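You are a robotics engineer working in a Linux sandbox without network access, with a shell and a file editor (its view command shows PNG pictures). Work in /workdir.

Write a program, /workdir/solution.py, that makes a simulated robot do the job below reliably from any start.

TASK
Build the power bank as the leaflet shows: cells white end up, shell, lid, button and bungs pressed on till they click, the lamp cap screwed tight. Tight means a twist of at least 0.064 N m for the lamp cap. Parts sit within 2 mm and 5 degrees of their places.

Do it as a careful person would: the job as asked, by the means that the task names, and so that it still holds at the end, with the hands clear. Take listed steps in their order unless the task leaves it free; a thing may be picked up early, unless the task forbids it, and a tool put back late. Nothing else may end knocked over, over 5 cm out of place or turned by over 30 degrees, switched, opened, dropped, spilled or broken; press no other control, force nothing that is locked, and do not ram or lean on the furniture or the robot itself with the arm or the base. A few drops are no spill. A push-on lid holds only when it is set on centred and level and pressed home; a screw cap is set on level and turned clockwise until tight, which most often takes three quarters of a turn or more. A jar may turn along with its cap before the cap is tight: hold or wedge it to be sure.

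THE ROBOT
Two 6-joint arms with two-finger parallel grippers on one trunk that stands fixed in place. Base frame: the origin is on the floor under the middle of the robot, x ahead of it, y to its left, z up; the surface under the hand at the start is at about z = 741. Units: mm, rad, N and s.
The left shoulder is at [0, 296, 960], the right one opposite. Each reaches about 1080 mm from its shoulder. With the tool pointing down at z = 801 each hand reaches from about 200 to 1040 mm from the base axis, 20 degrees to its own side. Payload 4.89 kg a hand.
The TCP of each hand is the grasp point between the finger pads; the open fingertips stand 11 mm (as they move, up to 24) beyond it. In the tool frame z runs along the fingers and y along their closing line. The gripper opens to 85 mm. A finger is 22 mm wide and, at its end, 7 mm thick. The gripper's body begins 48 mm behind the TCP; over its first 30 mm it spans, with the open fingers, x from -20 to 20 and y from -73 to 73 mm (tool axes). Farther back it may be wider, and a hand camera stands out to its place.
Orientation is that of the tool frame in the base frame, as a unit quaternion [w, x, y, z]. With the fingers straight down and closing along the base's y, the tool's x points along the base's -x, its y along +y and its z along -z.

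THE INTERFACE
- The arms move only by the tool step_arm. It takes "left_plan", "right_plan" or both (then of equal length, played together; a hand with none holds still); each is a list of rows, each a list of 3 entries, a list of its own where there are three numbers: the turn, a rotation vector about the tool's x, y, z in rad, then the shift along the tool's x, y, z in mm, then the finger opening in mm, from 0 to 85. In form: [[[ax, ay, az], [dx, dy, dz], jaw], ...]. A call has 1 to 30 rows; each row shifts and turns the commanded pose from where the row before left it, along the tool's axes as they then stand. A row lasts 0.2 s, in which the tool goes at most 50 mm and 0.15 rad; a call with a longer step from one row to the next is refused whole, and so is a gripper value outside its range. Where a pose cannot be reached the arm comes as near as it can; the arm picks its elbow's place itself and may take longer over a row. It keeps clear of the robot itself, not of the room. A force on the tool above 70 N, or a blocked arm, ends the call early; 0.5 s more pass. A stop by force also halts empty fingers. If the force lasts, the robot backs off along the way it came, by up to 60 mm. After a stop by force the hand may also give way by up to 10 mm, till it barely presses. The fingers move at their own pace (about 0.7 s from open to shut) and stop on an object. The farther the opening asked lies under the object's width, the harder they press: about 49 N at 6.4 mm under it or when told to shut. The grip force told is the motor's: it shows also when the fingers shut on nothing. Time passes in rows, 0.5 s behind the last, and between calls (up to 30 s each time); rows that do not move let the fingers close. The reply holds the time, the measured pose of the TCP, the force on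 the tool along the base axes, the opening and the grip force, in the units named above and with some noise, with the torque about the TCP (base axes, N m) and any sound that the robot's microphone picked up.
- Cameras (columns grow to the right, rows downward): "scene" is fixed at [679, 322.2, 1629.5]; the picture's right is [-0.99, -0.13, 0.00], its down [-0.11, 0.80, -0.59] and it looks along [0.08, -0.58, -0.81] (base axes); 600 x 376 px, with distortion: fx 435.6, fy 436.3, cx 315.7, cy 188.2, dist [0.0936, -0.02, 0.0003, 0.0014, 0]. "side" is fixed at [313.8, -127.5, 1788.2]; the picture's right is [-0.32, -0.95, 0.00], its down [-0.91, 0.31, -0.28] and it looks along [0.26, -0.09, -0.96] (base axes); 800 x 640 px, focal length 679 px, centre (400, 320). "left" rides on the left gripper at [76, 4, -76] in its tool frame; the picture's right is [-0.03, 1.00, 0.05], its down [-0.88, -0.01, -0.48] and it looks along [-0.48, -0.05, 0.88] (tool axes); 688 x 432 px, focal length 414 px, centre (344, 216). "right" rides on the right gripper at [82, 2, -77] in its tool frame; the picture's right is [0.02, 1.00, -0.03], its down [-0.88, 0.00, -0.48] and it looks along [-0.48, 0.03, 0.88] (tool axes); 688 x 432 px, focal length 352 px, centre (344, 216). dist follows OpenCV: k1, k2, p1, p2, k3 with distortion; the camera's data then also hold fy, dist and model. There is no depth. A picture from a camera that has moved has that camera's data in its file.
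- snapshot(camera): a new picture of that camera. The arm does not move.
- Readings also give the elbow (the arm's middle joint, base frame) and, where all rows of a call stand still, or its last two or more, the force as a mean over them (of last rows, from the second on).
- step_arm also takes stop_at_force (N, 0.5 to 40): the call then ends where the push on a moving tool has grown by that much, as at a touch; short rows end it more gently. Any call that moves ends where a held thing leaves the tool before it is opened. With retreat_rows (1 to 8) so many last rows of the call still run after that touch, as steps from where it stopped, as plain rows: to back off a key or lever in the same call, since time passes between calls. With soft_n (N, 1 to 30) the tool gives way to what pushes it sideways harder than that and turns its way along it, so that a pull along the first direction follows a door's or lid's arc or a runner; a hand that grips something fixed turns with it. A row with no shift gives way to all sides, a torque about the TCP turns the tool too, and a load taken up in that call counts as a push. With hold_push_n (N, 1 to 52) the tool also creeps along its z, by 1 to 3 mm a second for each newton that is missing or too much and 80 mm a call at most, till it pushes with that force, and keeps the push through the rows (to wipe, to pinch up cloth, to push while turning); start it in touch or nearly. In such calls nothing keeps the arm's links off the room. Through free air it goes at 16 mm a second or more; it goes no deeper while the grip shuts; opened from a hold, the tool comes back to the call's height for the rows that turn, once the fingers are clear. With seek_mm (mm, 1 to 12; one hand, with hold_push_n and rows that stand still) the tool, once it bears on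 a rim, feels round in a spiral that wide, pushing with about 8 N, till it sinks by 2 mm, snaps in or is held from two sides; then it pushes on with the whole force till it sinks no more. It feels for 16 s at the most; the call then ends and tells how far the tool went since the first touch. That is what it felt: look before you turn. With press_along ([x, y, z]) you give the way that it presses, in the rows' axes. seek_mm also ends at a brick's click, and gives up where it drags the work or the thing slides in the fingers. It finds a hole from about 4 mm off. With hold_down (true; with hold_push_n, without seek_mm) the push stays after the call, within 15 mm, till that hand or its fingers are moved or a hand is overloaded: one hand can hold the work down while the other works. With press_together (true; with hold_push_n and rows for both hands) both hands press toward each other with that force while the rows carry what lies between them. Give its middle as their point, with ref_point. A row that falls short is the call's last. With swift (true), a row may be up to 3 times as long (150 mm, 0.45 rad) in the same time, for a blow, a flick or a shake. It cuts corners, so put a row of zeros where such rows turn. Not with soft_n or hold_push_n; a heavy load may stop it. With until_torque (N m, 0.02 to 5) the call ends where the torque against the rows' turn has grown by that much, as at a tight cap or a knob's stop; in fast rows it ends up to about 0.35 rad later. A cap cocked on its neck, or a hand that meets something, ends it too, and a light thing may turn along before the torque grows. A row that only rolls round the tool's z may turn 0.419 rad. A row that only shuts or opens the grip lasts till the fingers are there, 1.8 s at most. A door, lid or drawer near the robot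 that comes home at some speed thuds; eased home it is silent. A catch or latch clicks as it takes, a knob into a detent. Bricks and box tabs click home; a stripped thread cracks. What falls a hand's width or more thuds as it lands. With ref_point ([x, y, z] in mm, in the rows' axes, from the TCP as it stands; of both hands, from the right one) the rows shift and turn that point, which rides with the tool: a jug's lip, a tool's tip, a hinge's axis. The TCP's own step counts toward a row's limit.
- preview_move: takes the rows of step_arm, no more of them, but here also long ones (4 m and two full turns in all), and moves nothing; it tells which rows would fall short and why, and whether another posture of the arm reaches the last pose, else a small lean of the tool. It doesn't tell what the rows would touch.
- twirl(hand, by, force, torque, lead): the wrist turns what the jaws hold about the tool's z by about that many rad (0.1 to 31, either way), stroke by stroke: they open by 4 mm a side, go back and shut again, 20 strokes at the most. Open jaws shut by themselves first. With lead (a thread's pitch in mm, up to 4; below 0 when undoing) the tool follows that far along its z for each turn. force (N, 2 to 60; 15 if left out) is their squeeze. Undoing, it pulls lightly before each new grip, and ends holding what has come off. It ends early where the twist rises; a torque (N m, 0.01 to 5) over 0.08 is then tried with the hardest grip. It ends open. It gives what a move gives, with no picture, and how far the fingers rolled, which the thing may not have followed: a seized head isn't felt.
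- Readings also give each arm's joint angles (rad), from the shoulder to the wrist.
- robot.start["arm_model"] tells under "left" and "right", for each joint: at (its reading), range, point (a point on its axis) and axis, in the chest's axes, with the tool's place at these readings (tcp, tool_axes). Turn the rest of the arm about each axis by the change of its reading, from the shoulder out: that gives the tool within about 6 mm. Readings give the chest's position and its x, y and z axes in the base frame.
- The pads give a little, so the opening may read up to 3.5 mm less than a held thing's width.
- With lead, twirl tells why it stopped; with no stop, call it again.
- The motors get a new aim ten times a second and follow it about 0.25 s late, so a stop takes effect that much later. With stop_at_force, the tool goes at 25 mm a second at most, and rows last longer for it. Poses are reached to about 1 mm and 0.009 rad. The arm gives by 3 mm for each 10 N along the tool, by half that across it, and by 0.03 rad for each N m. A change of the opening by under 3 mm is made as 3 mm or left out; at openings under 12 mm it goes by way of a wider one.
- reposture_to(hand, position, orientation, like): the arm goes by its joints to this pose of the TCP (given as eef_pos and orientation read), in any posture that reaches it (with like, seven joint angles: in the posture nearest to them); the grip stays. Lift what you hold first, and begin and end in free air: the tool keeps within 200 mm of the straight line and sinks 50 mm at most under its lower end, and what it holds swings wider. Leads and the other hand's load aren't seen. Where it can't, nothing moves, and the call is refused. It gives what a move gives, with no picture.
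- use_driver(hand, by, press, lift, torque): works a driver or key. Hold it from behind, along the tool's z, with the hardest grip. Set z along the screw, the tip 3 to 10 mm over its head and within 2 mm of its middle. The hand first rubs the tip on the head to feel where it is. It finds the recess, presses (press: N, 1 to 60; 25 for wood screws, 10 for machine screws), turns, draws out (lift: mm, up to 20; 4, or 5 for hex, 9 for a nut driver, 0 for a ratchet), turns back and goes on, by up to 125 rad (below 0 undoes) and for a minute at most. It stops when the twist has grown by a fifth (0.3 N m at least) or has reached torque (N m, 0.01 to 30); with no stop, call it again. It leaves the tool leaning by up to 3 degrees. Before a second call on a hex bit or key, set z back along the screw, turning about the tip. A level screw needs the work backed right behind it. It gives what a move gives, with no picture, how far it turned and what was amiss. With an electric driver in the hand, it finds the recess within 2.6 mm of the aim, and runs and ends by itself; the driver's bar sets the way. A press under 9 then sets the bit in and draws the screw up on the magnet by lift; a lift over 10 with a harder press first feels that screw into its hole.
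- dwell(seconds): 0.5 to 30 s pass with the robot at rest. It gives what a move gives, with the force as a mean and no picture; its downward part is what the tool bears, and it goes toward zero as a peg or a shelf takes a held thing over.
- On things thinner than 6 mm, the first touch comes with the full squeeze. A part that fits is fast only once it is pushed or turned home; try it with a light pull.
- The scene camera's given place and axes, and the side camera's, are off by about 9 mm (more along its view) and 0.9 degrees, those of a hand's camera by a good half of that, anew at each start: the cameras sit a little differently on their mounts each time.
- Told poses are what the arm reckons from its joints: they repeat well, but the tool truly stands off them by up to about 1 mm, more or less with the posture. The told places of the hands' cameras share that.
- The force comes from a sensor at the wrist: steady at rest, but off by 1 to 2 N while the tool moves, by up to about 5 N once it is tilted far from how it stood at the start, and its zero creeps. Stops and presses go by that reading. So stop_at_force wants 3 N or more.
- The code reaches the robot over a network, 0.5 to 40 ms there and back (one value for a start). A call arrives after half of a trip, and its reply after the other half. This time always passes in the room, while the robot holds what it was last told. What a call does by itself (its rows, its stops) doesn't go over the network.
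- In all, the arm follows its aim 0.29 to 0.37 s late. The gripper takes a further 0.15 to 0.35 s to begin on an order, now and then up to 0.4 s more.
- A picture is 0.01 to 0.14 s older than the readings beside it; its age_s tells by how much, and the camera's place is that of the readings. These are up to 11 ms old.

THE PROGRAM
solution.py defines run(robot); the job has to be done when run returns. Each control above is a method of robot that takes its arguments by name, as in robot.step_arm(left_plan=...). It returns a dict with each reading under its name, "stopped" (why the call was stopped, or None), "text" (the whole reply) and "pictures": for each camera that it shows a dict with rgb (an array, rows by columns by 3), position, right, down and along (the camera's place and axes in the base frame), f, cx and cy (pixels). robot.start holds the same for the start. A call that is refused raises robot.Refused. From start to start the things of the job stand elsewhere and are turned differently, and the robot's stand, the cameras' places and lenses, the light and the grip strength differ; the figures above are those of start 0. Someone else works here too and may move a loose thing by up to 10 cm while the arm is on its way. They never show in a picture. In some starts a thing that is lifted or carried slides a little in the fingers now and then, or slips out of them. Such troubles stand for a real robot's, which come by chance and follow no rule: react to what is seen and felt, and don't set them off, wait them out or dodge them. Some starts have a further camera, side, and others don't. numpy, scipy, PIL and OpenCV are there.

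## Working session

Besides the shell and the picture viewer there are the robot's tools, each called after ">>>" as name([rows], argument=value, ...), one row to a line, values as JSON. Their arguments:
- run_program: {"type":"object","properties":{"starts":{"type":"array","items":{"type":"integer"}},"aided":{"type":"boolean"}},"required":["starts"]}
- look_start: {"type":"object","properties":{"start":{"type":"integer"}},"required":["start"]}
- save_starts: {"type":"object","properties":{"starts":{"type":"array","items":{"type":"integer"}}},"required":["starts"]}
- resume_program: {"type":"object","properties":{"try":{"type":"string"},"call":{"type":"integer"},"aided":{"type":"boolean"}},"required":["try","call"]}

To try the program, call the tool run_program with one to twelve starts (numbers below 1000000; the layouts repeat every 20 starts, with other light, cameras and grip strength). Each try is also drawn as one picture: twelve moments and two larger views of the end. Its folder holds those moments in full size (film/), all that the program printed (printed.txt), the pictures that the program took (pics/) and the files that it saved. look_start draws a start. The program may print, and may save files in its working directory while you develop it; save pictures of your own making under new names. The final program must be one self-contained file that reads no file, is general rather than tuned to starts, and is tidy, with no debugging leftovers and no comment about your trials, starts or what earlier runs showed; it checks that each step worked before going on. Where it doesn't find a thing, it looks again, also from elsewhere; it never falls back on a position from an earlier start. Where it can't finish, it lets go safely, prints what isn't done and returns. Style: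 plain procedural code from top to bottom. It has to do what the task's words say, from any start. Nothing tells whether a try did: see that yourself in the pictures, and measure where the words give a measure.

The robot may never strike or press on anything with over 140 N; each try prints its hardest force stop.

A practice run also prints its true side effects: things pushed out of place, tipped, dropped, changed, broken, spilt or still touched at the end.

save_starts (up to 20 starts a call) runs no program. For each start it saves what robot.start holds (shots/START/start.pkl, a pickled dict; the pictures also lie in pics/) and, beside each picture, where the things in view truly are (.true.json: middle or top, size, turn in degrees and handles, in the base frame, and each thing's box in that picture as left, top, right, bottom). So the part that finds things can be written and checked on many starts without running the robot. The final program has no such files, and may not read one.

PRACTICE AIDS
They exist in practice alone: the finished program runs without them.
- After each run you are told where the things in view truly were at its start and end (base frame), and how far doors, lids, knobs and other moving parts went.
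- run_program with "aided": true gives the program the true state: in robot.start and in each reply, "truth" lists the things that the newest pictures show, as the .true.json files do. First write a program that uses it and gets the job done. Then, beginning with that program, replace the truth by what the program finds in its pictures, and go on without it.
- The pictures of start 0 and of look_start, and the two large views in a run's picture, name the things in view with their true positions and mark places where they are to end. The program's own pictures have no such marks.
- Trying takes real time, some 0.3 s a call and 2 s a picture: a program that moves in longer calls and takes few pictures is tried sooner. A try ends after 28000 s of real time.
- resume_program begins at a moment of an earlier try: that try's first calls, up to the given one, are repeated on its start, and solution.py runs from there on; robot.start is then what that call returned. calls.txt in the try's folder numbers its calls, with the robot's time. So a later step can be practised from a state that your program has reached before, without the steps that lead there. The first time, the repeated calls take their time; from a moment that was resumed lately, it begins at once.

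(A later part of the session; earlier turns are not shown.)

```bash
cd /workdir/dev && cat src/c_*.py src/d_*.py
```

```text
# ---------------------------------------------------------------- the arms and the room

OTHER = {"left": "right", "right": "left"}
WALL_X = 440            # the side wall in the bench frame
WALL_Y = 400            # the back wall
FRONT_Y = -380          # the table's front edge
EASEL = shift(0, 175, 0) @ spin(1.12, 0, 0)     # a plane just before the leaflets of this job and the next
PADS = np.array([[0, -15, 20], [0, 15, 20], [0, 0, -20]])       # points by which two poses of the hand are compared
TRUNK_X = 150           # the front of the robot's trunk in the base frame
ROLL_LIMIT = 2.97
SPLAY = 0.05            # how far the arm gives outward for each newton that it pushes down
TRANSIT = 135           # height over the table at which the empty hand travels
CARRY = 42              # least height of a load, which is carried low in case it should fall
LOOK_BACK = 60          # how far behind its place the hand stops for a close look


def read_arm(start, hand):
    """The arm's link lengths and its camera's mount, from the robot's own data."""
    model = start["arm_model"][hand]
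    chest = told_pose(start, hand)[:3, 3] - model["tcp"]
    points = np.array(model["point"]) + chest
    across, link = np.array(model["axis"][1]), np.array(model["axis"][5])
    tool = shift(*(np.array(model["tcp"]) + chest))
    tool[:3, :3] = np.array(model["tool_axes"]).T

    def span(i, j):
        return length(np.cross(points[j] - points[i], across))

    return {"base": points[0], "upper": span(1, 3), "fore": span(3, 4),
            "offset": (points[5] - points[0]) @ across, "link": abs((points[6] - points[5]) @ link),
            "hand": (tool[:3, 3] - points[5]) @ tool[:3, 2], "aim": tool, "sent": tool, "trim": np.eye(4), "jaw": 85.0,
            "mount": invert(tool) @ camera_pose(start["pictures"][hand]), "error": np.eye(4), "load": None, "shy": 0}


def told_pose(reply, hand):
    w, x, y, z = reply[hand + "_orientation"]
    pose = shift(*reply[hand + "_eef_pos"])
    pose[:3, :3] = Rotation.from_quat([x, y, z, w]).as_matrix()
    return pose


def wrist_axes(hand, point, along):
    """The wrist's centre, the arm plane's two level axes and the direction of the wrist link."""
    arm = STATE[hand]
    wrist = point - arm["hand"] * along
    out = wrist - arm["base"]
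    heading = np.arctan2(out[1], out[0]) - np.arcsin(np.clip(arm["offset"] / length(out[:2]), -1, 1))
    ahead = np.array([np.cos(heading), np.sin(heading), 0])
    across = np.array([-ahead[1], ahead[0], 0])
    return wrist, ahead, across, unit(np.cross(along, across))


def roll_of(hand, pose):
    link = wrist_axes(hand, pose[:3, 3], pose[:3, 2])[3]
    return np.arctan2(link @ pose[:3, 1], -link @ pose[:3, 0])


def rolled_pose(hand, point, along, roll):
    link = wrist_axes(hand, point, along)[3]
    x = -np.cos(roll) * link - np.sin(roll) * np.cross(along, link)
    pose = shift(*point)
    pose[:3, :3] = np.stack([x, np.cross(along, x), along], 1)
    return pose


def arm_balls(hand, pose):
    """Balls (x, y, z, radius) that wrap the arm, and the reach in mm that it has to spare."""
    arm = STATE[hand]
    wrist, ahead, across, link = wrist_axes(hand, pose[:3, 3], pose[:3, 2])
    inward = across * np.sign(arm["offset"])
    end = wrist - arm["link"] * link - arm["offset"] * across
    reach = length(end - arm["base"])
    way = (end - arm["base"]) / reach
    part = min((reach ** 2 + arm["upper"] ** 2 - arm["fore"] ** 2) / (2 * reach), arm["upper"])
    elbow = arm["base"] + part * way + np.sqrt(max(arm["upper"] ** 2 - part ** 2, 0)) * np.cross(way, across)
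    balls = [[*(elbow + t * (end - elbow)), 48] for t in (.2, .4, .6, .8)]
    balls += [[*(elbow + t * inward), 62] for t in (7, 140)]
    balls += [[*(end + t * inward), 48] for t in (-8, 65, 134)]
    balls += [[*(wrist + t * pose[:3, 2]), 48] for t in (-15, 45, 100)]
    return np.array(balls), min(arm["upper"] + arm["fore"] - reach, reach - 200)


def tip_depth(jaw):
    """How far the fingertips stand beyond the TCP at this opening."""
    return np.sqrt(57.15 ** 2 - (jaw / 2 - 5.4) ** 2) - 32.5


def hand_balls(jaw):
    """Balls in the tool frame that wrap the fingers, the gripper's body and the camera."""
    tip, half = tip_depth(jaw), jaw / 2
    balls = [[0, 0, -88, 40], [0, 0, -120, 42], [92, 0, -95, 34], [55, 0, -110, 16]]
    for side in (-1, 1):
        balls += [[x, side * (half + 3.5), tip - z, 3.5] for x in (-7.5, 0, 7.5) for z in (3.5, 14, 25)]
        balls += [[0, side * (half + 7), tip - 22, 8], [0, side * (half + 12), tip - 42, 13],
                  [0, side * (half / 2 + 31), -62, 21], [0, side * (half / 2 + 4), tip - 58, 19]]
    return np.array(balls, float)


def moved_balls(pose, balls):
    return np.column_stack([apply(pose, balls[:, :3]), balls[:, 3]])


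def note_parked(hand):
    """Notes the room that an arm takes up while the other one works."""
    pose = STATE[hand]["aim"]
    STATE[hand]["parked"] = np.vstack([arm_balls(hand, pose)[0], moved_balls(pose, hand_balls(85.0))])


def box_gap(balls, pose, low, high):
    """The least distance from the balls to a box given by its corners in its own frame."""
    local = apply(invert(pose), balls[:, :3])
    outside = np.maximum(np.array(low) - local, local - np.array(high))
    return (length(np.maximum(outside, 0)) + np.minimum(outside.max(1), 0) - balls[:, 3]).min()


def room_gap(hand, pose, jaw, load=None):
    """The clearance in mm of arm, hand and load from the room and the robot; below 0 if out of reach."""
    links, spare = arm_balls(hand, pose)
    if spare < 6 or abs(roll_of(hand, pose)) > ROLL_LIMIT or pose[2, 2] > -0.39:
        return -100.0
    gripper = moved_balls(pose, hand_balls(jaw))
    parked = STATE[OTHER[hand]]["parked"]
    balls = np.vstack([links, gripper] + ([] if load is None else [moved_balls(pose, load)]))
    gaps = [(length(a[:, None, :3] - b[:, :3]) - a[:, 3:] - b[:, 3]).min() - margin
            for a, b, margin in ((balls, parked, 25), (gripper, links[:9], 10))]
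    height = (links[:, 2] - links[:, 3]).min() - STATE["table"]
    gaps += [height - 40, (balls[6:, 0] - balls[6:, 3]).min() - TRUNK_X]
    if height < TRANSIT:
        gaps.append(things_gap(links, STATE["things"]) - 5)
    if "bench" in STATE:
        local = moved_balls(invert(STATE["bench"]), balls)
        gaps += [(WALL_X - local[:, 0] - local[:, 3]).min(), (WALL_Y - local[:, 1] - local[:, 3]).min(),
                 box_gap(balls, *STATE["leaflet"]), box_gap(local, EASEL, (-1000, 0, -150), (-490, 330, 0))]
    return min(gaps)


# ---------------------------------------------------------------- moving

def told(hand):
    return told_pose(STATE["reply"], hand)


def told_load(hand):
    return told(hand) @ STATE[hand]["load"]["grip"]


def opening(hand):
    return STATE["reply"][hand + "_opening"]


def listen(reply):
    STATE["sounds"] += re.findall("snap|click|pop", str(reply.get("heard")))
    return reply


def resync(hand):
    """Takes the pose that the arm was stopped at as the one it is told to keep."""
    arm, pose = STATE[hand], told(hand)
    if length(rotation_vector(invert(pose) @ arm["aim"])) < 0.012:
        pose[:3, :3] = arm["aim"][:3, :3]
    arm.update(aim=pose, sent=pose, trim=np.eye(4))


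def command(side, control, **arguments):
    try:
        STATE["reply"] = listen(getattr(STATE["robot"], control)(**arguments))
    except STATE["robot"].Refused as refusal:
        resync(side)
        raise Trouble(f"the {side} arm refused a move: {refusal}") from None


def lose(kind, pose, why):
    """Gives up this go, and notes that the part has to be looked for, starting from this pose."""
    STATE["astray"][kind] = pose
    raise Trouble(f"the {kind} {why}")


def follow(hand, poses, jaw=None, **options):
    """Plays the poses as rows. Tells whether a stop ended them."""
    arm = STATE[hand]
    if jaw is not None:
        arm["jaw"] = float(np.clip(jaw, 0, 85))
    for first in range(0, len(poses), 30):
        rows = []
        for pose in poses[first:first + 30]:
            move = invert(arm["sent"]) @ pose @ arm["trim"]
            rows.append([rotation_vector(move).tolist(), move[:3, 3].tolist(), arm["jaw"]])
            arm.update(aim=pose, sent=pose @ arm["trim"])
        command(hand, "step_arm", **{hand + "_plan": rows}, **options)
        stopped = bool(STATE["reply"]["stopped"])
        if stopped or "hold_push_n" in options:
            resync(hand)
        if arm["load"] and opening(hand) < arm["load"]["least"]:
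            load, arm["load"] = arm["load"], None
            lose(load["kind"], told(hand) @ load["grip"], "slipped out of the fingers")
        if stopped:
            return True
    return False


def line(hand, start, end, stride=45.0):
    """Poses on the straight way between two, turning so that the wrist stays within its range."""
    rolls = roll_of(hand, start), roll_of(hand, end)
    count = max(1, int(np.ceil(length(end[:3, 3] - start[:3, 3]) / stride)))
    while count < 200:
        poses = []
        for t in np.arange(1, count) / count:
            between = (1 - t) * start + t * end
            poses.append(rolled_pose(hand, between[:3, 3], unit(between[:3, 2]), (1 - t) * rolls[0] + t * rolls[1]))
        poses.append(end)
        steepest = max(length(rotation_vector(invert(a) @ b)) for a, b in zip([start] + poses, poses))
        if steepest < 0.14:
            return poses
        count = int(count * steepest / 0.135) + 1
    raise Trouble(f"the {hand} wrist cannot turn that way")


def glide(hand, goal, stride=45.0, jaw=None, **options):
    return follow(hand, line(hand, STATE[hand]["aim"], goal, stride), jaw, **options)


def settle(hand, goal):
    """Goes gently to a pose and makes up for what the arm misses it by, also in the moves that follow.
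    Tells whether it touched something."""
    arm = STATE[hand]
    point = arm["load"]["grip"][:3, 3] if arm["load"] else np.zeros(3)
    stopped = glide(hand, goal, 5, stop_at_force=8)
    for _ in range(7):
        miss = apply(goal, point) - apply(told(hand), point)
        if stopped or length(miss[:2]) < 0.33 and abs(miss[2]) < 0.8:
            break
        arm["trim"] = invert(goal) @ shift(*0.7 * miss) @ goal @ arm["trim"]
        stopped = follow(hand, [goal])
    return stopped


def set_jaw(hand, jaw):
    follow(hand, [STATE[hand]["aim"]], jaw)


def load_balls(hand):
    load = STATE[hand]["load"]
    return None if load is None else moved_balls(load["grip"], load["balls"])


def raised(pose, jaw, load=None):
    """The pose lifted till the empty hand passes over everything, or a load over what stands near."""
    balls = moved_balls(pose, hand_balls(jaw) if load is None else np.vstack([hand_balls(jaw), load]))
    floor = np.full(len(balls), STATE["table"] + (TRANSIT if load is None else CARRY))
    for thing in [] if load is None else STATE["things"]:
        hull, middle = hull_of(thing["kind"], thing["pose"]), middle_of(thing["kind"], thing["pose"])
        apart = length(balls[:, :2] - middle[:2]) - balls[:, 3] - length((hull - middle)[:, :2]).max()
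        floor = np.maximum(floor, hull[:, 2].max() + 30 - 1.5 * np.maximum(apart - 25, 0))
    return shift(0, 0, max(0, (floor + balls[:, 3] - balls[:, 2]).max())) @ pose


def route(hand, goal, jaw):
    """A way up, across and down that keeps clear of the room."""
    start, load = STATE[hand]["aim"], load_balls(hand)
    first, last = raised(start, jaw, load), raised(goal, jaw, load)
    stride, sag = (45, 0) if load is None else (25, 200)
    ends = [(pose[:3, 2], roll_of(hand, pose)) for pose in (first, last)]
    level = np.array([0, 0, -1.0]), (ends[0][1] + ends[1][1]) / 2
    hubs = [[]]
    if "bench" in STATE:
        for point in apply(STATE["bench"], [(0, -150, 260), (100, -50, 280), (-150, -150, 260), (-300, -150, 300)]):
            hubs += [[rolled_pose(hand, point, *turn) for turn in turns] for turns in ([level], [ends[0], level, ends[1]])]
    least = min(2.0, room_gap(hand, first, jaw, load), room_gap(hand, last, jaw, load)) - 2
    for hub in hubs:
        stops = [first] + hub + [last]
        across = [pose for a, b in zip(stops, stops[1:]) for pose in line(hand, a, b, stride)]
        across = [raised(shift(0, 0, -sag) @ pose, jaw, load) for pose in across]
        if all(room_gap(hand, pose, jaw, load) >= least for pose in across):
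            stops = [start, first, first] + across + [last, goal, goal]
            return [pose for a, b in zip(stops, stops[1:]) for pose in line(hand, a, b, stride + 1)]
    STATE[hand]["shy"] += 6
    raise Trouble(f"no free way for the {hand} hand")


def travel(hand, goal, jaw=None):
    """Takes the hand over the things to a pose in free air."""
    STATE[hand]["trim"] = np.eye(4)
    for _ in range(2):
        if follow(hand, route(hand, goal, STATE[hand]["jaw"] if jaw is None else jaw), jaw):
            STATE["knocks"] += 1
            raise (Trouble if STATE["knocks"] < 2 else Stuck)(f"the {hand} arm met something on its way")
        miss = invert(goal) @ told(hand)
        if length(miss[:3, 3]) < 3 and length(rotation_vector(miss)) < 0.025:
            return
        resync(hand)
    raise Trouble(f"the {hand} hand did not get to its place")


def park(hand):
    side = 1 if hand == "left" else -1
    point = np.array([370, 450 if hand == "left" else -170, 1230.0])
    if length(STATE[hand]["aim"][:3, 3] - point) > 20:
        travel(hand, rolled_pose(hand, point, np.array([0, 0, -1.0]), side * -0.2), 85)
    note_parked(hand)


def take_turn(hand):
    """Gets the other arm out of this one's way."""
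    park(OTHER[hand])
```

```bash
cd /workdir/dev && cat src/e_*.py src/f_*.py
```

```text
# ---------------------------------------------------------------- pictures

CHANNELS = {"grey": (.33, .34, .33), "purple": (.5, -1, .5), "warm": (.7, .3, -1), "lemon": (-.6, 1.3, -.7),
            "red": (1, -.7, -.3), "teal": (-1.1, .8, .3), "green": (-.9, 1.5, -.6)}
PAINTS = {"purple": (245, 295, .3), "red": (-25, 24, .4), "orange": (0, 40, .4), "yellow": (39, 66, .5),
          "green": (85, 170, .17), "teal": (150, 204, .38)}       # least and greatest hue, least saturation


def camera_pose(picture):
    pose = shift(*picture["position"])
    pose[:3, :3] = Rotation.from_matrix(np.array([picture["right"], picture["down"], picture["along"]]).T).as_matrix()
    return pose


def snap(hand):
    picture = listen(STATE["robot"].snapshot(camera=hand))["pictures"][hand]
    return prepared({"hand": hand, "rgb": picture["rgb"], "told": camera_pose(picture), "f": picture["f"],
                     "centre": np.array([picture["cx"] - .5, picture["cy"] - .5]), "jaw": opening(hand)})


def prepared(view):
    """Masks the hand's own fingers and takes out the colour cast, which their grey shows."""
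    arm, tool = STATE[view["hand"]], tool_at(view)
    tip, half = tip_depth(view["jaw"]), view["jaw"] / 2
    pads, free = None, np.zeros(view["rgb"].shape[:2], np.uint8)
    free[2:-2, 2:-2] = 1
    for side in (-1, 1):
        pads = paint(view, apply(tool, box(16, 3, tip - 34, tip - 12, 0, side * (half + 3.5))), pads)
        pad = box(23.5, 9, tip - 40, tip, 0, side * (half + 3.9))
        link = np.vstack([box(20, 12, tip - 9, tip - 6, 0, side * (half + 8)),
                          box(26, 24, tip - 50, tip - 38, 0, side * (half + 11))])
        knuckle = np.vstack([box(34, 22, tip - 52, tip - 42, 0, side * (half + 11)),
                             box(40, 60, -66, -50, 0, side * 45)])
        for body in (pad, link, knuckle):
            paint(view, apply(tool, body), free, 0)
    white = arm.setdefault("white", view["rgb"][pads > 0].mean(0))
    return {**view, "rgb": view["rgb"] * np.float32(white.mean() / white), "free": free}


def eye(view):
    return view["told"] @ STATE[view["hand"]]["error"]


def tool_at(view):
    return view["told"] @ invert(STATE[view["hand"]]["mount"])


def project(view, points, camera=None):
    local = apply(invert(eye(view) if camera is None else camera), points)
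    return local[..., :2] / np.maximum(local[..., 2:], 1) * view["f"] + view["centre"]


def on_level(view, pixels, z):
    flat = (np.asarray(pixels, float) - view["centre"]) / view["f"]
    camera = eye(view)
    way = np.concatenate([flat, np.ones(flat.shape[:-1] + (1,))], -1) @ camera[:3, :3].T
    return camera[:3, 3] + way * (z - camera[2, 3]) / np.minimum(way[..., 2:], -0.05)


def sample(image, pixels, how=cv2.INTER_LINEAR):
    grid = np.asarray(pixels, np.float32)
    flat = grid.reshape(-1, 1, 2) if grid.ndim < 3 else grid
    return cv2.remap(image, flat, None, how).reshape(grid.shape[:-1] + image.shape[2:])


def shows(view, points):
    """Which of the points lie in the picture and clear of the fingers."""
    return sample(view["free"], project(view, points), cv2.INTER_NEAREST) > 0


def channel(view, name):
    if name not in view:
        view[name] = cv2.GaussianBlur(view["rgb"] @ np.float32(CHANNELS[name]), (0, 0), 0.7)
    return view[name]


def silhouette(view, points):
    return cv2.convexHull(np.clip(project(view, points), -5000, 5000).astype(np.float32))


def paint(view, points, mask=None, value=1):
    """Fills the outline of a convex body in a mask."""
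    mask = np.zeros(view["rgb"].shape[:2], np.uint8) if mask is None else mask
    return cv2.fillConvexPoly(mask, np.round(silhouette(view, points) * 8).astype(np.int32), value, shift=3)


def painted(view, colour):
    """The mask of the pixels that have this colour."""
    if "paints" not in view:
        hue, saturation, value = cv2.split(cv2.cvtColor(cv2.GaussianBlur(view["rgb"], (0, 0), 0.7), cv2.COLOR_RGB2HSV))
        masks = {name: ((hue - low) % 360 < high - low) & (saturation > least) & (saturation * value > 9)
                 for name, (low, high, least) in PAINTS.items()}
        masks["green"] &= value < 0.8 * np.median(value)
        view["paints"] = {name: mask & (view["free"] > 0) for name, mask in masks.items()}
    return view["paints"][colour]


def spots(view, z, radius, sign):
    """The places on a level where bright (sign 1) or dark (sign -1) round spots show, the clearest first."""
    corner = on_level(view, view["centre"], z) - [450, 450, 0]
    square = rectangle(100, 100, 0, 450, 450)
    warp = cv2.getPerspectiveTransform(np.float32(project(view, corner + square)), np.float32(square[:, :2]))
    image = cv2.warpPerspective(np.log(channel(view, "grey") + 25), warp, (900, 900), borderMode=cv2.BORDER_REPLICATE)
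    disc = np.float32(np.clip(radius + 0.5 - np.hypot(*np.mgrid[-24:25, -24:25]), 0, 1))
    kernel = disc - cv2.GaussianBlur(disc, (0, 0), 2.2)
    strength = cv2.filter2D(image, -1, sign * kernel / kernel[kernel > 0].sum())
    strength *= cv2.warpPerspective(view["free"], warp, (900, 900))
    rows, columns = np.nonzero((strength >= cv2.dilate(strength, np.ones((15, 15)))) & (strength > 0.06))
    return corner + np.stack([columns, rows, 0 * rows], 1)[np.argsort(-strength[rows, columns])[:120]]


def grids(points, sizes):
    """The places (pose, scale, count) where points form the two rows of four of the cells, best first."""
    flat = points[:, 0] + 1j * points[:, 1]
    model = np.array([complex(x, y) for x, y in CELL_GRID])
    apart = np.abs(flat[:, None] - flat)
    found = []
    for i, j in zip(*np.nonzero((apart > 75 * sizes[0]) & (apart < 75 * sizes[1]))):
        miss = np.abs((flat[i] + (model - model[0]) * (flat[j] - flat[i]) / 75)[:, None] - flat)
        hit = miss.min(1) < 3.5
        if hit.sum() >= 6:
            turn, middle = np.polyfit(model[hit], flat[miss.argmin(1)[hit]], 1)
            found.append((upright([middle.real, middle.imag, points[0, 2]], np.angle(turn)), abs(turn),
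                          hit.sum() - miss.min(1)[hit].mean() / 4))
    return sorted(found, key=lambda item: -item[2])


def outline_samples(view, camera, pose, size, loops):
    """Points on a part's outlines with their outward directions in the picture, loop by loop."""
    source = apply(invert(pose), camera[:3, 3]) / size
    for loop in loops:
        corners = loop["points"]
        if np.ptp(corners[:, 2]) == 0 and source[2] < corners[0, 2] + 0.15 * length(source):
            continue
        pixels = project(view, apply(pose, corners * size), camera).astype(np.float32)
        order = cv2.convexHull(pixels, returnPoints=False).ravel()
        points, normals = [], []
        for i, j in zip(order, np.roll(order, -1)):
            span = length(corners[j] - corners[i])
            trim = min(loop.get("round", 0) / span, 0.4)
            count = int(np.clip(max(span / 2.5, length(pixels[j] - pixels[i]) / 5), 1, 24))
            t = trim + (1 - 2 * trim) * (np.arange(count)[:, None] + .5) / count
            points += list(corners[i] * (1 - t) + corners[j] * t)
            normals += [unit((pixels[j] - pixels[i])[::-1] * [1, -1])] * count
        points, normals = np.array(points), np.array(normals)
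        seen = sample(view["free"], project(view, apply(pose, points * size), camera), cv2.INTER_NEAREST) > 0
        if "well" in loop:
            depth, radius = loop["well"]
            mouth = points + (source - points) * depth / (source[2] - points[:, 2:])
            seen &= length((mouth - corners.mean(0))[:, :2]) < radius
        if seen.any():
            yield points[seen], normals[seen], loop


def signed(fall, sign):
    return sign * fall if sign else np.abs(fall)


def edge_points(image, pixels, normals, sign, reach):
    """The steepest fall (sign 1), rise (sign -1) or either (sign 0) of the image along each outward normal."""
    steps = np.arange(-reach - 1, reach + 1.01, 0.25)
    profile = sample(image, pixels[:, None] + steps[:, None] * normals[:, None], cv2.INTER_CUBIC)
    slope = signed(profile[:, :-4] - profile[:, 4:], sign)
    best = np.clip(slope.argmax(1), 1, slope.shape[1] - 2)
    before, peak, after = (slope[np.arange(len(best)), best + k] for k in (-1, 0, 1))
    offset = steps[best + 2] + 0.125 * np.clip((before - after) / np.minimum(before - 2 * peak + after, -1e-6), -2, 2)
    return pixels + offset[:, None] * normals, (np.abs(offset) < reach) & (peak > 3.5)


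def fit(views, loops, pose, axes, spread, reaches=(6, 3, 2)):
    """Moves a part till its outlines lie on the pictures' edges.

    spread gives the uncertainty of the shift and the turn in the frame axes, then,
    if wanted, of the scale and of the camera's shift and turn; 0 holds a value fixed.
    Returns the pose, the share of the outline that was met, the scale and the camera's error.
    """
    spread = np.r_[spread, np.zeros(13 - len(spread))]

    def unpack(free):
        x = np.zeros(13)
        x[spread > 0] = free * spread[spread > 0]
        return (axes @ shift(*x[:3]) @ spin(*x[3:6]) @ invert(axes) @ pose, STATE["scale"] * (1 + x[6]),
                shift(*x[7:10]) @ spin(*x[10:]))

    def misses(free):
        place, size, off = unpack(free)
        return np.concatenate([((project(view, apply(place, points * size), camera @ off) - edges) * normals).sum(1)
                               for view, camera, points, edges, normals in matches])

    free = np.zeros((spread > 0).sum())
    for reach in reaches:
        place, size, off = unpack(free)
        matches, total = [], 0
        for view in views:
            camera, found = eye(view) @ off, []
            for points, normals, loop in outline_samples(view, camera, place, size, loops):
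                pixels = project(view, apply(place, points * size), camera)
                edges, good = edge_points(channel(view, loop["channel"]), pixels, normals, loop["sign"], reach)
                found.append((points[good], edges[good], normals[good]))
                total += len(points)
            if found:
                matches.append((view, eye(view), *map(np.concatenate, zip(*found))))
        if sum(len(match[2]) for match in matches) < max(8, total / 5):
            return pose, 0.0, STATE["scale"], np.eye(4)
        soft = max(0.5, reach / 4)
        free = least_squares(lambda x: np.r_[soft * np.arcsinh(misses(x) / soft), 0.6 * x], free,
                             loss="soft_l1", f_scale=2 * soft, max_nfev=12, xtol=1e-3).x
    place, size, off = unpack(free)
    return place, (np.abs(misses(free)) < 1).sum() / total, size, off


def ranked(views, loops, poses):
    """Poses that look much alike, sorted by how well their outlines meet the pictures' edges."""
    poses = np.array(poses)
    scores = np.zeros(len(poses))
    for view in views:
        for points, normals, loop in outline_samples(view, eye(view), poses[len(poses) // 2], STATE["scale"], loops):
            pixels = project(view, np.einsum("pij,nj->pni", poses[:, :3, :3], points * STATE["scale"])
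                             + poses[:, None, :3, 3])
            image = channel(view, loop["channel"])
            fall = signed(sample(image, pixels - 2 * normals) - sample(image, pixels + 2 * normals), loop["sign"])
            scores += (np.clip(fall, -10, 25) * sample(view["free"], pixels, cv2.INTER_NEAREST)).sum(1)
    return poses[np.argsort(-scores)]


# ---------------------------------------------------------------- getting to know the bench

def heading_to(hand, point):
    out = point - STATE[hand]["base"]
    return np.arctan2(out[1], out[0])


def look_at(hand, target, yaw, tilt, distance, aside=0.0, low=False):
    """A picture of the target from that far and as near that side as reach and room allow, or None."""
    arm = STATE[hand]
    options = [(turn, lean) for turn in np.arange(-5, 6) * 0.25 for lean in np.arange(9) * 0.12]
    for turn, lean in sorted(options, key=lambda option: np.hypot(0.4 * option[0], option[1])):
        pose = spin(0, 0, yaw + turn) @ spin(0, tilt - lean, 0) @ DOWN
        pose[:3, 3] = target - apply(pose @ arm["mount"] @ arm["error"], [aside, -0.08 * distance, distance])
        pose = raised(pose, 85.0, np.array([[0, 0, 30, 20.0]]) if low else None)
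        if room_gap(hand, pose, 85.0) > 12:
            travel(hand, pose, 85)
            return snap(hand)
    return None


def holder_in(view, z):
    """The holder's pose and scale as they seem on a level, or None."""
    grey = channel(view, "grey")
    deck = np.array([[x, y, HOLDER_TOP] for x in (47, 60) for y in (-12, 0, 12)]
                    + [[x, 0, HOLDER_TOP] for x in (-42, -17, 8)])
    found = []
    for pose, size, count in grids(spots(view, z, 6, 1), (0.78, 1.25))[:12]:
        for place in (pose, pose @ spin(0, 0, np.pi)):
            place = place @ shift(-CELLS_X * size, 0, 0)
            points = apply(place, deck * size)
            shade = sample(grey, project(view, points)).mean() / np.median(grey)
            if shade < 0.6 and shows(view, points).all():
                found.append((shade - 0.15 * count, place, size))
    return min(found, key=lambda item: item[0])[1:] if found else None


def set_bench(holder):
    """Takes the table's height and the bench's direction from the holder in its jig."""
    STATE["table"] = holder[2, 3] - 2.3 - 10 * STATE["scale"]
    STATE["bench"] = upright([*holder[:2, 3], STATE["table"]], yaw_of(holder) + (np.pi if holder[1, 0] > 0 else 0))
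    STATE["leaflet"] = STATE["bench"] @ EASEL, (-320, 0, -150), (320, 330, 0)
    STATE["things"] = [{"kind": "holder", "pose": holder, "fitted": True}]


def calibrate(hand):
    """Finds the error of the hand's camera from pictures of the holder from several sides.

    Returns the holder's pose as this arm reckons it and the kit's scale.
    """
    take_turn(hand)
    arm, pose = STATE[hand], STATE["things"][0]["pose"]
    marks = np.array([[x + CELLS_X, y, 0] for x, y in CELL_GRID])
    middle = apply(pose, marks.mean(0))
    sights = []
    for yaw, tilt, distance, aside in ((1.45, 0.5, 225, 0), (1.2, 0.0, 225, 0), (0, 0.1, 330, -110), (0, 0.1, 230, 70),
                                       (-1.2, 0.0, 225, 0), (-1.45, 0.5, 225, 0)):
        view = look_at(hand, middle, heading_to(hand, middle) + yaw, tilt, distance, aside)
        found = view and holder_in(view, pose[2, 3])
        if found:
            sights.append((view, apply(found[0], marks * found[1])))
    sights = [(view, points) for view, points in sights
              if length(points - np.median([other for _, other in sights], axis=0)).max() < 19]
    if len(sights) < 4:
        raise Trouble(f"the {hand} camera saw the holder too seldom")
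    spread = np.array([20, 20, 20, 0.1, 0.1, 5, 5, 5, 0.01, 0.01, 0.01])

    def unpack(x):
        x = x * spread
        return (upright(middle + x[:3], x[3]) @ shift(*-middle) @ pose, STATE["scale"] + x[4],
                arm["error"] @ shift(*x[5:8]) @ spin(*x[8:]))

    def misses(x):
        place, size, error = unpack(x)
        return np.concatenate([(project(view, apply(place, marks * size), view["told"] @ error)
                                - project(view, points)).ravel() for view, points in sights] + [2 * x])

    scale = STATE["scale"]
    pose, STATE["scale"], arm["error"] = unpack(least_squares(misses, np.zeros(11), loss="soft_l1").x)
    pose, share, size, off = fit([view for view, _ in sights], PARTS["holder"]["loops"], pose, upright(middle, 0),
                                 [5, 5, 5, 0, 0, 0.05, 0.05, 5, 5, 5, 0.02, 0.02, 0.02], (5, 3, 2, 1.5))
    arm["error"], STATE["scale"] = arm["error"] @ off if share > 0.6 else np.eye(4), scale
    if share <= 0.6:
        raise Trouble(f"the {hand} camera's pictures of the holder do not agree")
    return pose, size


def find_holder():
    """Finds the holder, and with it the kit's scale, the bench and the right camera's error."""
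    for x, y, yaw in ((740, -170, 0), (660, -280, 0), (760, -20, 0.3), (560, -150, 0), (850, -250, 0), (600, -400, 0)):
        view = look_at("right", np.array([x, y, STATE["table"]]), yaw, 0.2, 470)
        found = view and holder_in(view, STATE["table"] + 12)
        if found:
            set_bench(found[0])
            try:
                pose, STATE["scale"] = calibrate("right")
                STATE["right"]["reckoning"] = np.eye(4)
                return set_bench(pose)
            except Trouble as trouble:
                print(trouble)
    raise Stuck("the cell holder was not found")


def enlist_left():
    """Finds how the left arm's reckoning differs from the right one's. Without that it stays idle."""
    try:
        pose, size = calibrate("left")
        STATE["left"]["reckoning"] = shift(*(pose - STATE["things"][0]["pose"])[:3, 3])
        note("left", six(invert(STATE["things"][0]["pose"]) @ pose), 100 * (size / STATE["scale"] - 1))
    except Trouble as trouble:
        print(trouble)
```

```bash
cd /workdir/dev && cat src/g_*.py
```

```text
# ---------------------------------------------------------------- finding the parts

def hull_of(kind, pose=STANDING):
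    return apply(pose, PARTS[kind]["hull"] * STATE["scale"])


def middle_of(kind, pose):
    corners = hull_of(kind)
    return apply(pose, (corners.min(0) + corners.max(0)) / 2)


def resting(kind, rest, point, yaw, lift=0.0):
    """The pose of a part that lies in this way with its middle over a point of the table."""
    foot = min(0.0, hull_of(kind, rest)[:, 2].min())
    x, y, _ = middle_of(kind, rest)
    return upright([*point[:2], STATE["table"] + lift - foot], yaw) @ shift(-x, -y, 0) @ rest


def coat_of(kind):
    return [body * STATE["scale"] for body in PARTS[kind].get("coat", [PARTS[kind]["hull"]])]


def held_loops(kind):
    return PARTS[kind].get("held", PARTS[kind]["loops"])


def end_for_end(kind, pose):
    return pose @ shift(*2 * coat_of(kind)[0].mean(0)) @ DOWN


def padded(thing, margin):
    corners = hull_of(thing["kind"])
    return apply(thing["pose"], corners + margin * np.sign(np.round(corners - corners.mean(0), 3)))


def loose(kind):
    return [thing for thing in STATE["things"] if thing["kind"] == kind and not thing["fitted"]]


def fitted(kind):
    return [thing for thing in STATE["things"] if thing["kind"] == kind and thing["fitted"]]


def missing():
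    return [kind for kind, part in PARTS.items() if len(loose(kind) + fitted(kind)) < part["count"]]


def forget(thing):
    STATE["things"] = [other for other in STATE["things"] if other is not thing]


def things_gap(balls, things):
    """The least distance from the balls to these things."""
    least = 99.0
    for thing in things:
        local = apply(invert(thing["pose"]), balls[:, :3])
        if (length(local) - balls[:, 3]).min() < 125 + least:
            solids = np.array(PARTS[thing["kind"]]["solids"])[:, None] * STATE["scale"]
            outside = np.abs(local - solids[..., :3]) - solids[..., 3:6]
            beside = outside[..., :2] + solids[..., 6:]
            beside = length(np.maximum(beside, 0)) + np.minimum(beside.max(-1), 0) - solids[..., 6]
            both = np.stack([beside, outside[..., 2]], -1)
            least = min(least, (length(np.maximum(both, 0)) + np.minimum(both.max(-1), 0) - balls[:, 3]).min())
    return least


def blob_guesses(kind, view):
    """Poses whose silhouettes cover a patch of the part's colour."""
    part = PARTS[kind]
    mask = cv2.morphologyEx(painted(view, part["colour"]).astype(np.uint8), cv2.MORPH_OPEN, np.ones((2, 2)))
    for contour in cv2.findContours(mask, cv2.RETR_EXTERNAL, cv2.CHAIN_APPROX_SIMPLE)[0]:
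        blob = cv2.convexHull(contour).astype(np.float32) - 0.5
        area, (centre, _, _) = cv2.contourArea(blob), cv2.minAreaRect(blob)
        for rest in part["sought"] if area > 25 else []:
            start = on_level(view, centre, middle_of(kind, resting(kind, rest, (0, 0), 0))[2])

            def misfit(x):
                outline = silhouette(view, hull_of(kind, resting(kind, rest, start[:2] + x[:2], x[2] / 30)))
                common = cv2.intersectConvexConvex(blob, outline)[0]
                return 1 - common / (area + cv2.contourArea(outline) - common)

            first = min((np.array([0, 0, 30 * yaw]) for yaw in np.arange(0, np.pi, 0.2)), key=misfit)
            if misfit(first) < 0.62:
                best = minimize(misfit, first, method="Nelder-Mead",
                                options={"initial_simplex": first + 3 * np.eye(4, 3), "xatol": .3, "fatol": .01})
                if best.fun < 0.45:
                    yield resting(kind, rest, start[:2] + best.x[:2], best.x[2] / 30)


def shade(view, pose, marks):
    """How bright these points of a part show against the table; hidden ones count as in between."""
    points, grey = apply(pose, marks * STATE["scale"]), channel(view, "grey")
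    return np.where(shows(view, points), sample(grey, project(view, points)) / np.median(grey[::8, ::8]), 0.7).mean()


def guesses(kind, view):
    """The poses at which a picture seems to show such a part."""
    table, scale = STATE["table"], STATE["scale"]
    if "sought" in PARTS[kind]:
        yield from blob_guesses(kind, view)
    if kind == "cell":
        for point in spots(view, table + 2 + 64 * scale, 7 * scale, 1):
            pose = resting(kind, STANDING, point, 0, 2)
            if painted(view, "purple")[paint(view, hull_of(kind, pose)) > 0].mean() > 0.1:
                yield pose
    if kind == "board":
        for stand in STATE["stands"][-3:]:
            for middle in (-42, 0, 42):
                yield ranked([view], PORTS, [
                    resting(kind, STANDING, apply(stand, [(middle + x) * scale, y, 0]), yaw_of(stand) + yaw, 4)
                    for x in range(-10, 11) for y in range(-6, 7) for yaw in (-0.1, 0, 0.1)])[0]
    if kind == "lid":
        for point in spots(view, table + 17 * scale, 8.4 * scale, 1)[:30]:
            poses = [upright([*point[:2], table], yaw) @ shift(-NECK_X * scale, 0, 0) for yaw in np.arange(0, 6.28, 0.03)]
            if shade(view, poses[0], circle(19, 11.5, NECK_X)) < 0.6:
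                yield min(poses, key=lambda pose: shade(view, pose, box(80, 48, 11.5, 11.5, 24)))
    if kind == "cap":
        for point in spots(view, table + 11 * scale, 13.5 * scale, 1)[:40]:
            yield resting(kind, STANDING, point, 0)
    if kind == "spacer":
        for pose, _, _ in grids(spots(view, table + 5 + 10 * scale, 5.4 * scale, -1), (0.93 * scale, 1.07 * scale))[:12:4]:
            yield resting(kind, STANDING, pose[:3, 3], yaw_of(pose), 5)


def upside_down(views, shell):
    """Whether the shell's large letters, which belong above the small ones, show below them."""
    rows = np.array([[[x, 27.5, side * z] for x in range(-44, 45)] for side in (1, -1) for z in (6, 8, 10, 12, 19)])
    middle, evidence = shell @ shift(*middle_of("shell", STANDING)), 0.0
    for view in views:
        source = apply(invert(middle), eye(view)[:3, 3])
        points = apply(middle, rows * [1, np.sign(source[1]), 1] * STATE["scale"])
        seen = shows(view, points).all(0)
        if abs(source[1]) > 30 + 0.35 * length(source) and seen.mean() > 0.5:
            shades = sample(view["rgb"], project(view, points))[:, seen, 0].mean(1).reshape(2, 5)
            above, below = shades[:, :4].mean(1) - shades[:, 4]
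            evidence += below - above
    return evidence > 5


def refined(kind, views, pose, reaches=(6, 3, 2), askew=False):
    """A part's pose fitted to the pictures, and the share of its outline that they bear out."""
    axes = upright(middle_of(kind, pose), yaw_of(pose))
    if askew:
        return fit(views, held_loops(kind), pose, axes, [4, 4, 1.5, 0.04, 0.04, 0.1], reaches)[:2]
    standing = tilt_of(pose) < 0.5
    lean = 0.04 if standing and kind in CARDS else 0
    lift = 4.0 if kind in ("spacer", "plate") else 2.0 if standing and kind == "cell" else 0.3
    turn = 0 if standing and PARTS[kind]["turns"] is ALL_ROUND else 0.15
    pose, share, _, _ = fit(views, PARTS[kind]["loops"], pose, axes, [6, 6, lift, 0, lean, turn], reaches)
    if lean:
        top = shift(*2 * middle_of(kind, STANDING))
        pose = upright((pose @ top)[:3, 3], yaw_of(pose)) @ invert(top)
    if kind == "shell" and upside_down(views, pose):
        pose = end_for_end(kind, pose)
    return pose, share


def detect(kind, views):
    """All that looks like this part, as (pose, share), the likeliest first."""
    found = []
    for view in views:
        for pose in guesses(kind, view):
            middle = middle_of(kind, pose)
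            if on_bench(view, middle) and not any(length(middle - middle_of(kind, other)) < 9 and share > 0.75
                                                  for other, share in found):
                pose, share = refined(kind, [view], pose)
                if share > 0.5:
                    found.append(refined(kind, [v for v in views if v is view or shows(v, hull_of(kind, pose)).mean() > .6],
                                         pose, (5, 3, 2)))
    best = []
    for pose, share in sorted(found, key=lambda item: -item[1]):
        if share > 0.4 and all(length(middle_of(kind, pose) - middle_of(kind, other)) > 15 for other, _ in best):
            best.append((pose, share))
    return best


def on_bench(view, point):
    """Whether a point lies over the free table and not behind the leaflet, whose drawings look like parts."""
    x, y, _ = apply(invert(STATE["bench"]), point)
    leaflet, low, high = STATE["leaflet"]
    source, end = apply(invert(leaflet), [eye(view)[:3, 3], point])
    crossing = source + (end - source) * source[2] / (source[2] - end[2])
    drawn = end[2] < 0 < source[2] and low[0] < crossing[0] < high[0] and low[1] < crossing[1] < high[1]
    return not drawn and -600 < x < WALL_X and FRONT_Y < y < WALL_Y


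def find_leaflet(views):
    """Narrows the room kept for the leaflet to where its edges show. Tells whether they did."""
    def edges(size):
        return [loop(rectangle(420, 297, 0, 0, 148.5) * size / STATE["scale"], "grey")]

    pose = ranked(views, edges(1), [STATE["bench"] @ upright([0, y, 0], yaw) @ spin(1.08, 0, 0)
                                    for y in range(160, 240) for yaw in np.arange(-0.04, 0.041, 0.01)])[0]
    grown = ranked(views, edges(1), [pose @ shift(x, 0, 0) @ np.diag([size, size, 1, 1]) for x in range(-150, 151, 3)
                                     for size in np.arange(0.88, 1.125, 0.01)])[0]
    size, pose[:3, 3] = length(grown[:3, 0]), grown[:3, 3]
    pose, share, _, _ = fit(views, edges(size), pose, upright(pose[:3, 3], yaw_of(pose)), [5, 5, 0, 0.02, 0, 0.02])
    if share > 0.5:
        STATE["leaflet"] = pose, (-212 * size, -3, -150), (212 * size, 300 * size, 1)
    return share > 0.5


def add_loose(kind, pose, share=1.0, **more):
    STATE["things"].append({"kind": kind, "pose": pose, "share": share, "fitted": False, "askew": False, "fetched": False,
                            **more})


def unclaimed(kind, pose):
    """Whether no known thing stands where this part seems to be."""
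    middle = np.array([[*middle_of(kind, pose)[:2], STATE["table"] + z, 0] for z in (3, 8, 12, 30)])
    return things_gap(middle, STATE["things"]) > 1.5


def take_stock(views):
    """Lists the missing parts that the pictures show, but for those that may have fallen."""
    for kind in missing():
        for pose, share in [] if kind in STATE["astray"] else detect(kind, views):
            wanted = PARTS[kind]["count"] - len(fitted(kind)) - len(loose(kind))
            if unclaimed(kind, pose) and (wanted > 0 or wanted > -2 and share > 0.7):
                add_loose(kind, pose, share)
                if kind in CARDS:
                    STATE["stands"].append(pose)


def survey():
    """Looks the whole table over, from other places each time. Returns the pictures."""
    take_turn("right")
    bench, (turn, nudge) = STATE["bench"], ((0, 0), (0.5, 40), (-0.5, -40), (1.2, 0))[STATE["surveys"] % 4]
    STATE["surveys"] += 1
    views = [look_at("right", apply(bench, [x + nudge, y + nudge / 2, 0]), yaw_of(bench) + np.pi / 2 + turn, 0.25, 440)
             for x, y in ((-310, -170), (-310, 150), (-30, 150), (250, 150), (250, -170), (-30, -170))]
    return [view for view in views if view]


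def find_parts():
    """Finds the leaflet and lists the loose parts."""
    found = False
    for _ in range(2):
        if missing() or not found:
            views = survey()
            found = found or find_leaflet(views)
            take_stock(views)
            note("missing", missing(), found, STATE["scale"], STATE["table"])


# ---------------------------------------------------------------- finding a part that has fallen or been moved

def stray_paint(kind, view):
    """The picture as 1 where the part's colour shows on no known one of its kind, 0 where it may be hidden, else -1."""
    evidence = -np.float32(view["free"])
    for thing in STATE["things"]:
        paint(view, padded(thing, 0), evidence, -0.2)
    mask = cv2.morphologyEx(np.uint8(painted(view, PARTS[kind]["colour"])), cv2.MORPH_CLOSE, np.ones((3, 3)))
    cv2.drawContours(evidence, cv2.findContours(mask, cv2.RETR_EXTERNAL, cv2.CHAIN_APPROX_SIMPLE)[0], -1, 1, -1)
    for thing in loose(kind) + fitted(kind):
        paint(view, padded(thing, 2), evidence, 0)
    return {**view, "rgb": evidence}


def stray_points(marked):
    """For each patch of colour, the point on its line of sight that the other pictures bear out best."""
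    heights, points = np.arange(2, 125, 2), []
    blurred = [cv2.blur(view["rgb"], (7, 7)) for view in marked]
    for view in marked:
        _, _, stats, centres = cv2.connectedComponentsWithStats(np.uint8(view["rgb"] > 0))
        for centre in centres[1:][stats[1:, cv2.CC_STAT_AREA] > 25]:
            ray = np.array([on_level(view, centre, STATE["table"] + z) for z in heights])
            votes = sum(sample(image, project(other, ray)) for other, image in zip(marked, blurred)) - heights / 120
            point = ray[votes > votes.max() - 0.15].mean(0)
            if votes.max() > 0.3 and on_bench(view, point):
                points.append((votes.max(), point))
    points.sort(key=lambda item: -item[0])
    return [point for i, (_, point) in enumerate(points) if all(length(point - other) > 9 for _, other in points[:i])]


def silhouette_fit(kind, marked, point, rounds):
    """The pose near a point in which the part best covers its colour in the pictures, and how well it does."""
    coat = coat_of(kind)
    corners, centre = np.vstack(coat), coat[0].mean(0)
    radius, patches = length(corners - centre).max(), []
    for view in marked:
        zoom = 28 / radius * length(eye(view)[:3, 3] - point) / view["f"]
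        offset = 40 - zoom * project(view, point)
        patches.append({**view, "f": zoom * view["f"], "centre": zoom * view["centre"] + offset,
                        "rgb": cv2.warpAffine(view["rgb"], np.column_stack([zoom * np.eye(2), offset]), (80, 80))})
    evidence = np.array([patch["rgb"] for patch in patches])
    coloured, bare = np.maximum(evidence, 0).ravel(), np.maximum(-evidence, 0).ravel()

    def placed(turn, x):
        return shift(*point + radius * x[:3]) @ spin(*x[3:]) @ turn @ shift(*-centre)

    def overlap(pose):
        cover = np.zeros_like(evidence)
        for patch, mask in zip(patches, cover):
            for body in coat:
                paint(patch, apply(pose, body), mask)
        above = apply(pose, corners)[:, 2].min() - STATE["table"]
        return cover.ravel() @ coloured / (1 + coloured.sum() + cover.ravel() @ bare) - 0.01 * abs(min(above, 4))

    groups = [[spin(0, 0, yaw) @ rest @ flip for yaw in ALL_ROUND]
              for rest in (STANDING, ON_END, ON_SIDE) for flip in (STANDING, spin(np.pi, 0, 0) if rest is not ON_END else DOWN)]
    groups += [[spin(*turn) for turn in Rotation.random(100, random_state=seed).as_rotvec()] for seed in range(3)]
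    poses = []
    for group in groups:
        x = np.zeros(6)
        turn = max(group, key=lambda turn: overlap(placed(turn, x)))
        for stride in (0.2, -0.08)[:rounds]:
            x = minimize(lambda x: -overlap(placed(turn, x)), x, method="Nelder-Mead",
                         options={"initial_simplex": x + stride * np.eye(7, 6), "maxfev": 160}).x
        poses.append(placed(turn, x))
    pose = max(poses, key=overlap)
    return pose, overlap(pose)


def end_contrast(kind, views, pose):
    """How clearly the pictures show the marks of the part's end where this pose has them."""
    bright, dark, facing = PARTS[kind]["ends"]
    points, contrast = apply(pose, np.array([bright, dark]) * STATE["scale"]), 0.0
    for view in views:
        slant = facing * unit(eye(view)[:3, 3] - points[1].mean(0)) @ pose[:3, 2] if facing else 1
        if slant > 0.3 and shows(view, points).all():
            high, low = sample(channel(view, "grey"), project(view, points)).mean(1)
            contrast = max(contrast, (high - low) / (high + low))
    return contrast


def right_way_round(kind, views, pose):
    """Of the poses with this silhouette, the one that the marks show, or else the handiest, fitted to the edges."""
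    ways = np.linspace(-0.2, 0.2, 27) * np.ptp(hull_of(kind)[:, 2])
    both = [ranked(views, held_loops(kind), [end @ shift(0, 0, way) for way in ways])[0]
            for end in (pose, end_for_end(kind, pose))]
    both = [refined(kind, views, end, (5, 3, 2), askew=True)[0] for end in both]
    pose = both[kind == "shell" and bool(upside_down(views, both[0]))]
    if "ends" in PARTS[kind]:
        note("ends", *[end_contrast(kind, views, pose) for pose in both])
        pose = max(both, key=lambda pose: end_contrast(kind, views, pose))
    if kind == "divider":
        pose = max(both, key=lambda pose: pose[:3, 2] @ (unit(STATE["right"]["base"] - pose[:3, 3]) + [0, 0, 3]))
    if kind == "plate":
        pose = min(both, key=tilt_of)
    if PARTS[kind]["turns"] is ALL_ROUND:
        pose = pose @ spin(0, 0, np.arctan2(pose[2, 1], pose[2, 0]))
    return pose


def sightings(kind, views, near=None):
    """Where the pictures show such a part that is not on the list, however it lies, as (pose, merit), best first.

    Near a given point, each is worked out with care.
    """
    found = []
    if "colour" in PARTS[kind]:
        marked = [stray_paint(kind, view) for view in views]
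        points = [point for point in stray_points(marked) if near is None or length((point - near)[:2]) < 50]
        found = [silhouette_fit(kind, marked, point, 0) for point in points[:25]]
        if found and near is not None:
            found = [silhouette_fit(kind, marked, points[np.argmax([merit for _, merit in found])], 2)]
    else:
        loops = PARTS[kind]["loops"]
        starts = [ranked(views, loops, [shift(*way * unit((eye(view) - pose)[:3, 3])) @ pose for way in range(-8, 40)])[0]
                  for view in views for pose, _ in detect(kind, [view])[:3]]
        starts = [pose for pose in starts if unclaimed(kind, pose)]
        if kind in STATE["astray"]:
            starts.append(ranked(views, loops, [shift(0, 0, -fall) @ STATE["astray"][kind] for fall in range(-15, 130)])[0])
        found = [fit([view for view in views if shows(view, hull_of(kind, pose)).mean() > 0.5], loops, pose, pose,
                     [4, 4, 4, 0.1, 0.1, 0.1])[:2] for pose in starts if near is None or length((pose[:3, 3] - near)[:2]) < 50]
    return sorted(found, key=lambda item: -item[1])


def look_round(point, turns, tilt, distance, low=False):
    take_turn("right")
    views = [look_at("right", point, heading_to("right", point) + turn, tilt, distance, low=low) for turn in turns]
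    return [view for view in views if view]


def examine(kind, point):
    """The pose of the part at this point from close pictures all round it, or None if it is not there."""
    views = look_round(point, (2.3, 0.8, -0.8, -2.3), -0.3, 190 + length(np.ptp(hull_of(kind), axis=0)), low=True)
    for pose, merit in sightings(kind, views, point)[:1]:
        pose = right_way_round(kind, views, pose)
        share = refined(kind, views, pose, (2,), askew=True)[1]
        note("examined", kind, merit, share, six(invert(STATE["bench"]) @ pose)[:3], np.degrees(tilt_of(pose)))
        if merit + share > 1:
            return pose
    return None


def search(kind):
    """Looks for a part round the place where it was last, then all over the table, and lists it if it is found."""
    last, seen = STATE["astray"].get(kind), []
    for attempt in range(3):
        if attempt or last is None:
            views = survey()
        else:
            views = look_round(np.r_[middle_of(kind, last)[:2], STATE["table"] + 20], (1.1, 0, -1.1), 0.2, 360)
        take_stock(views)
        if last is None and loose(kind):
            return
        standing = [(pose, share) for pose, share in detect(kind, views) if unclaimed(kind, pose)]
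        for pose, merit in sorted(sightings(kind, views)[:3] + standing[:2], key=lambda item: -item[1]):
            middle = middle_of(kind, pose)
            note("sighting", kind, merit, apply(invert(STATE["bench"]), middle))
            if merit > 0.3 and all(length(middle - other) > 20 for other in seen):
                seen.append(middle)
                pose = examine(kind, middle)
                if pose is not None:
                    STATE["astray"].pop(kind, None)
                    return adopt(kind, pose)
    STATE["astray"].pop(kind, None)
    take_stock(views)


def adopt(kind, pose):
    """Lists a part as it was found, as standing if it nearly does."""
    level = upright(middle_of(kind, pose), yaw_of(pose)) @ shift(*-middle_of(kind, STANDING))
    askew = length(hull_of(kind, pose) - hull_of(kind, level)).max() > (4 if kind in CARDS else 2.5)
    if abs(level[2, 3] - STATE["table"]) < 2:
        level[2, 3] = STATE["table"]
    add_loose(kind, pose if askew else level, askew=askew)
```

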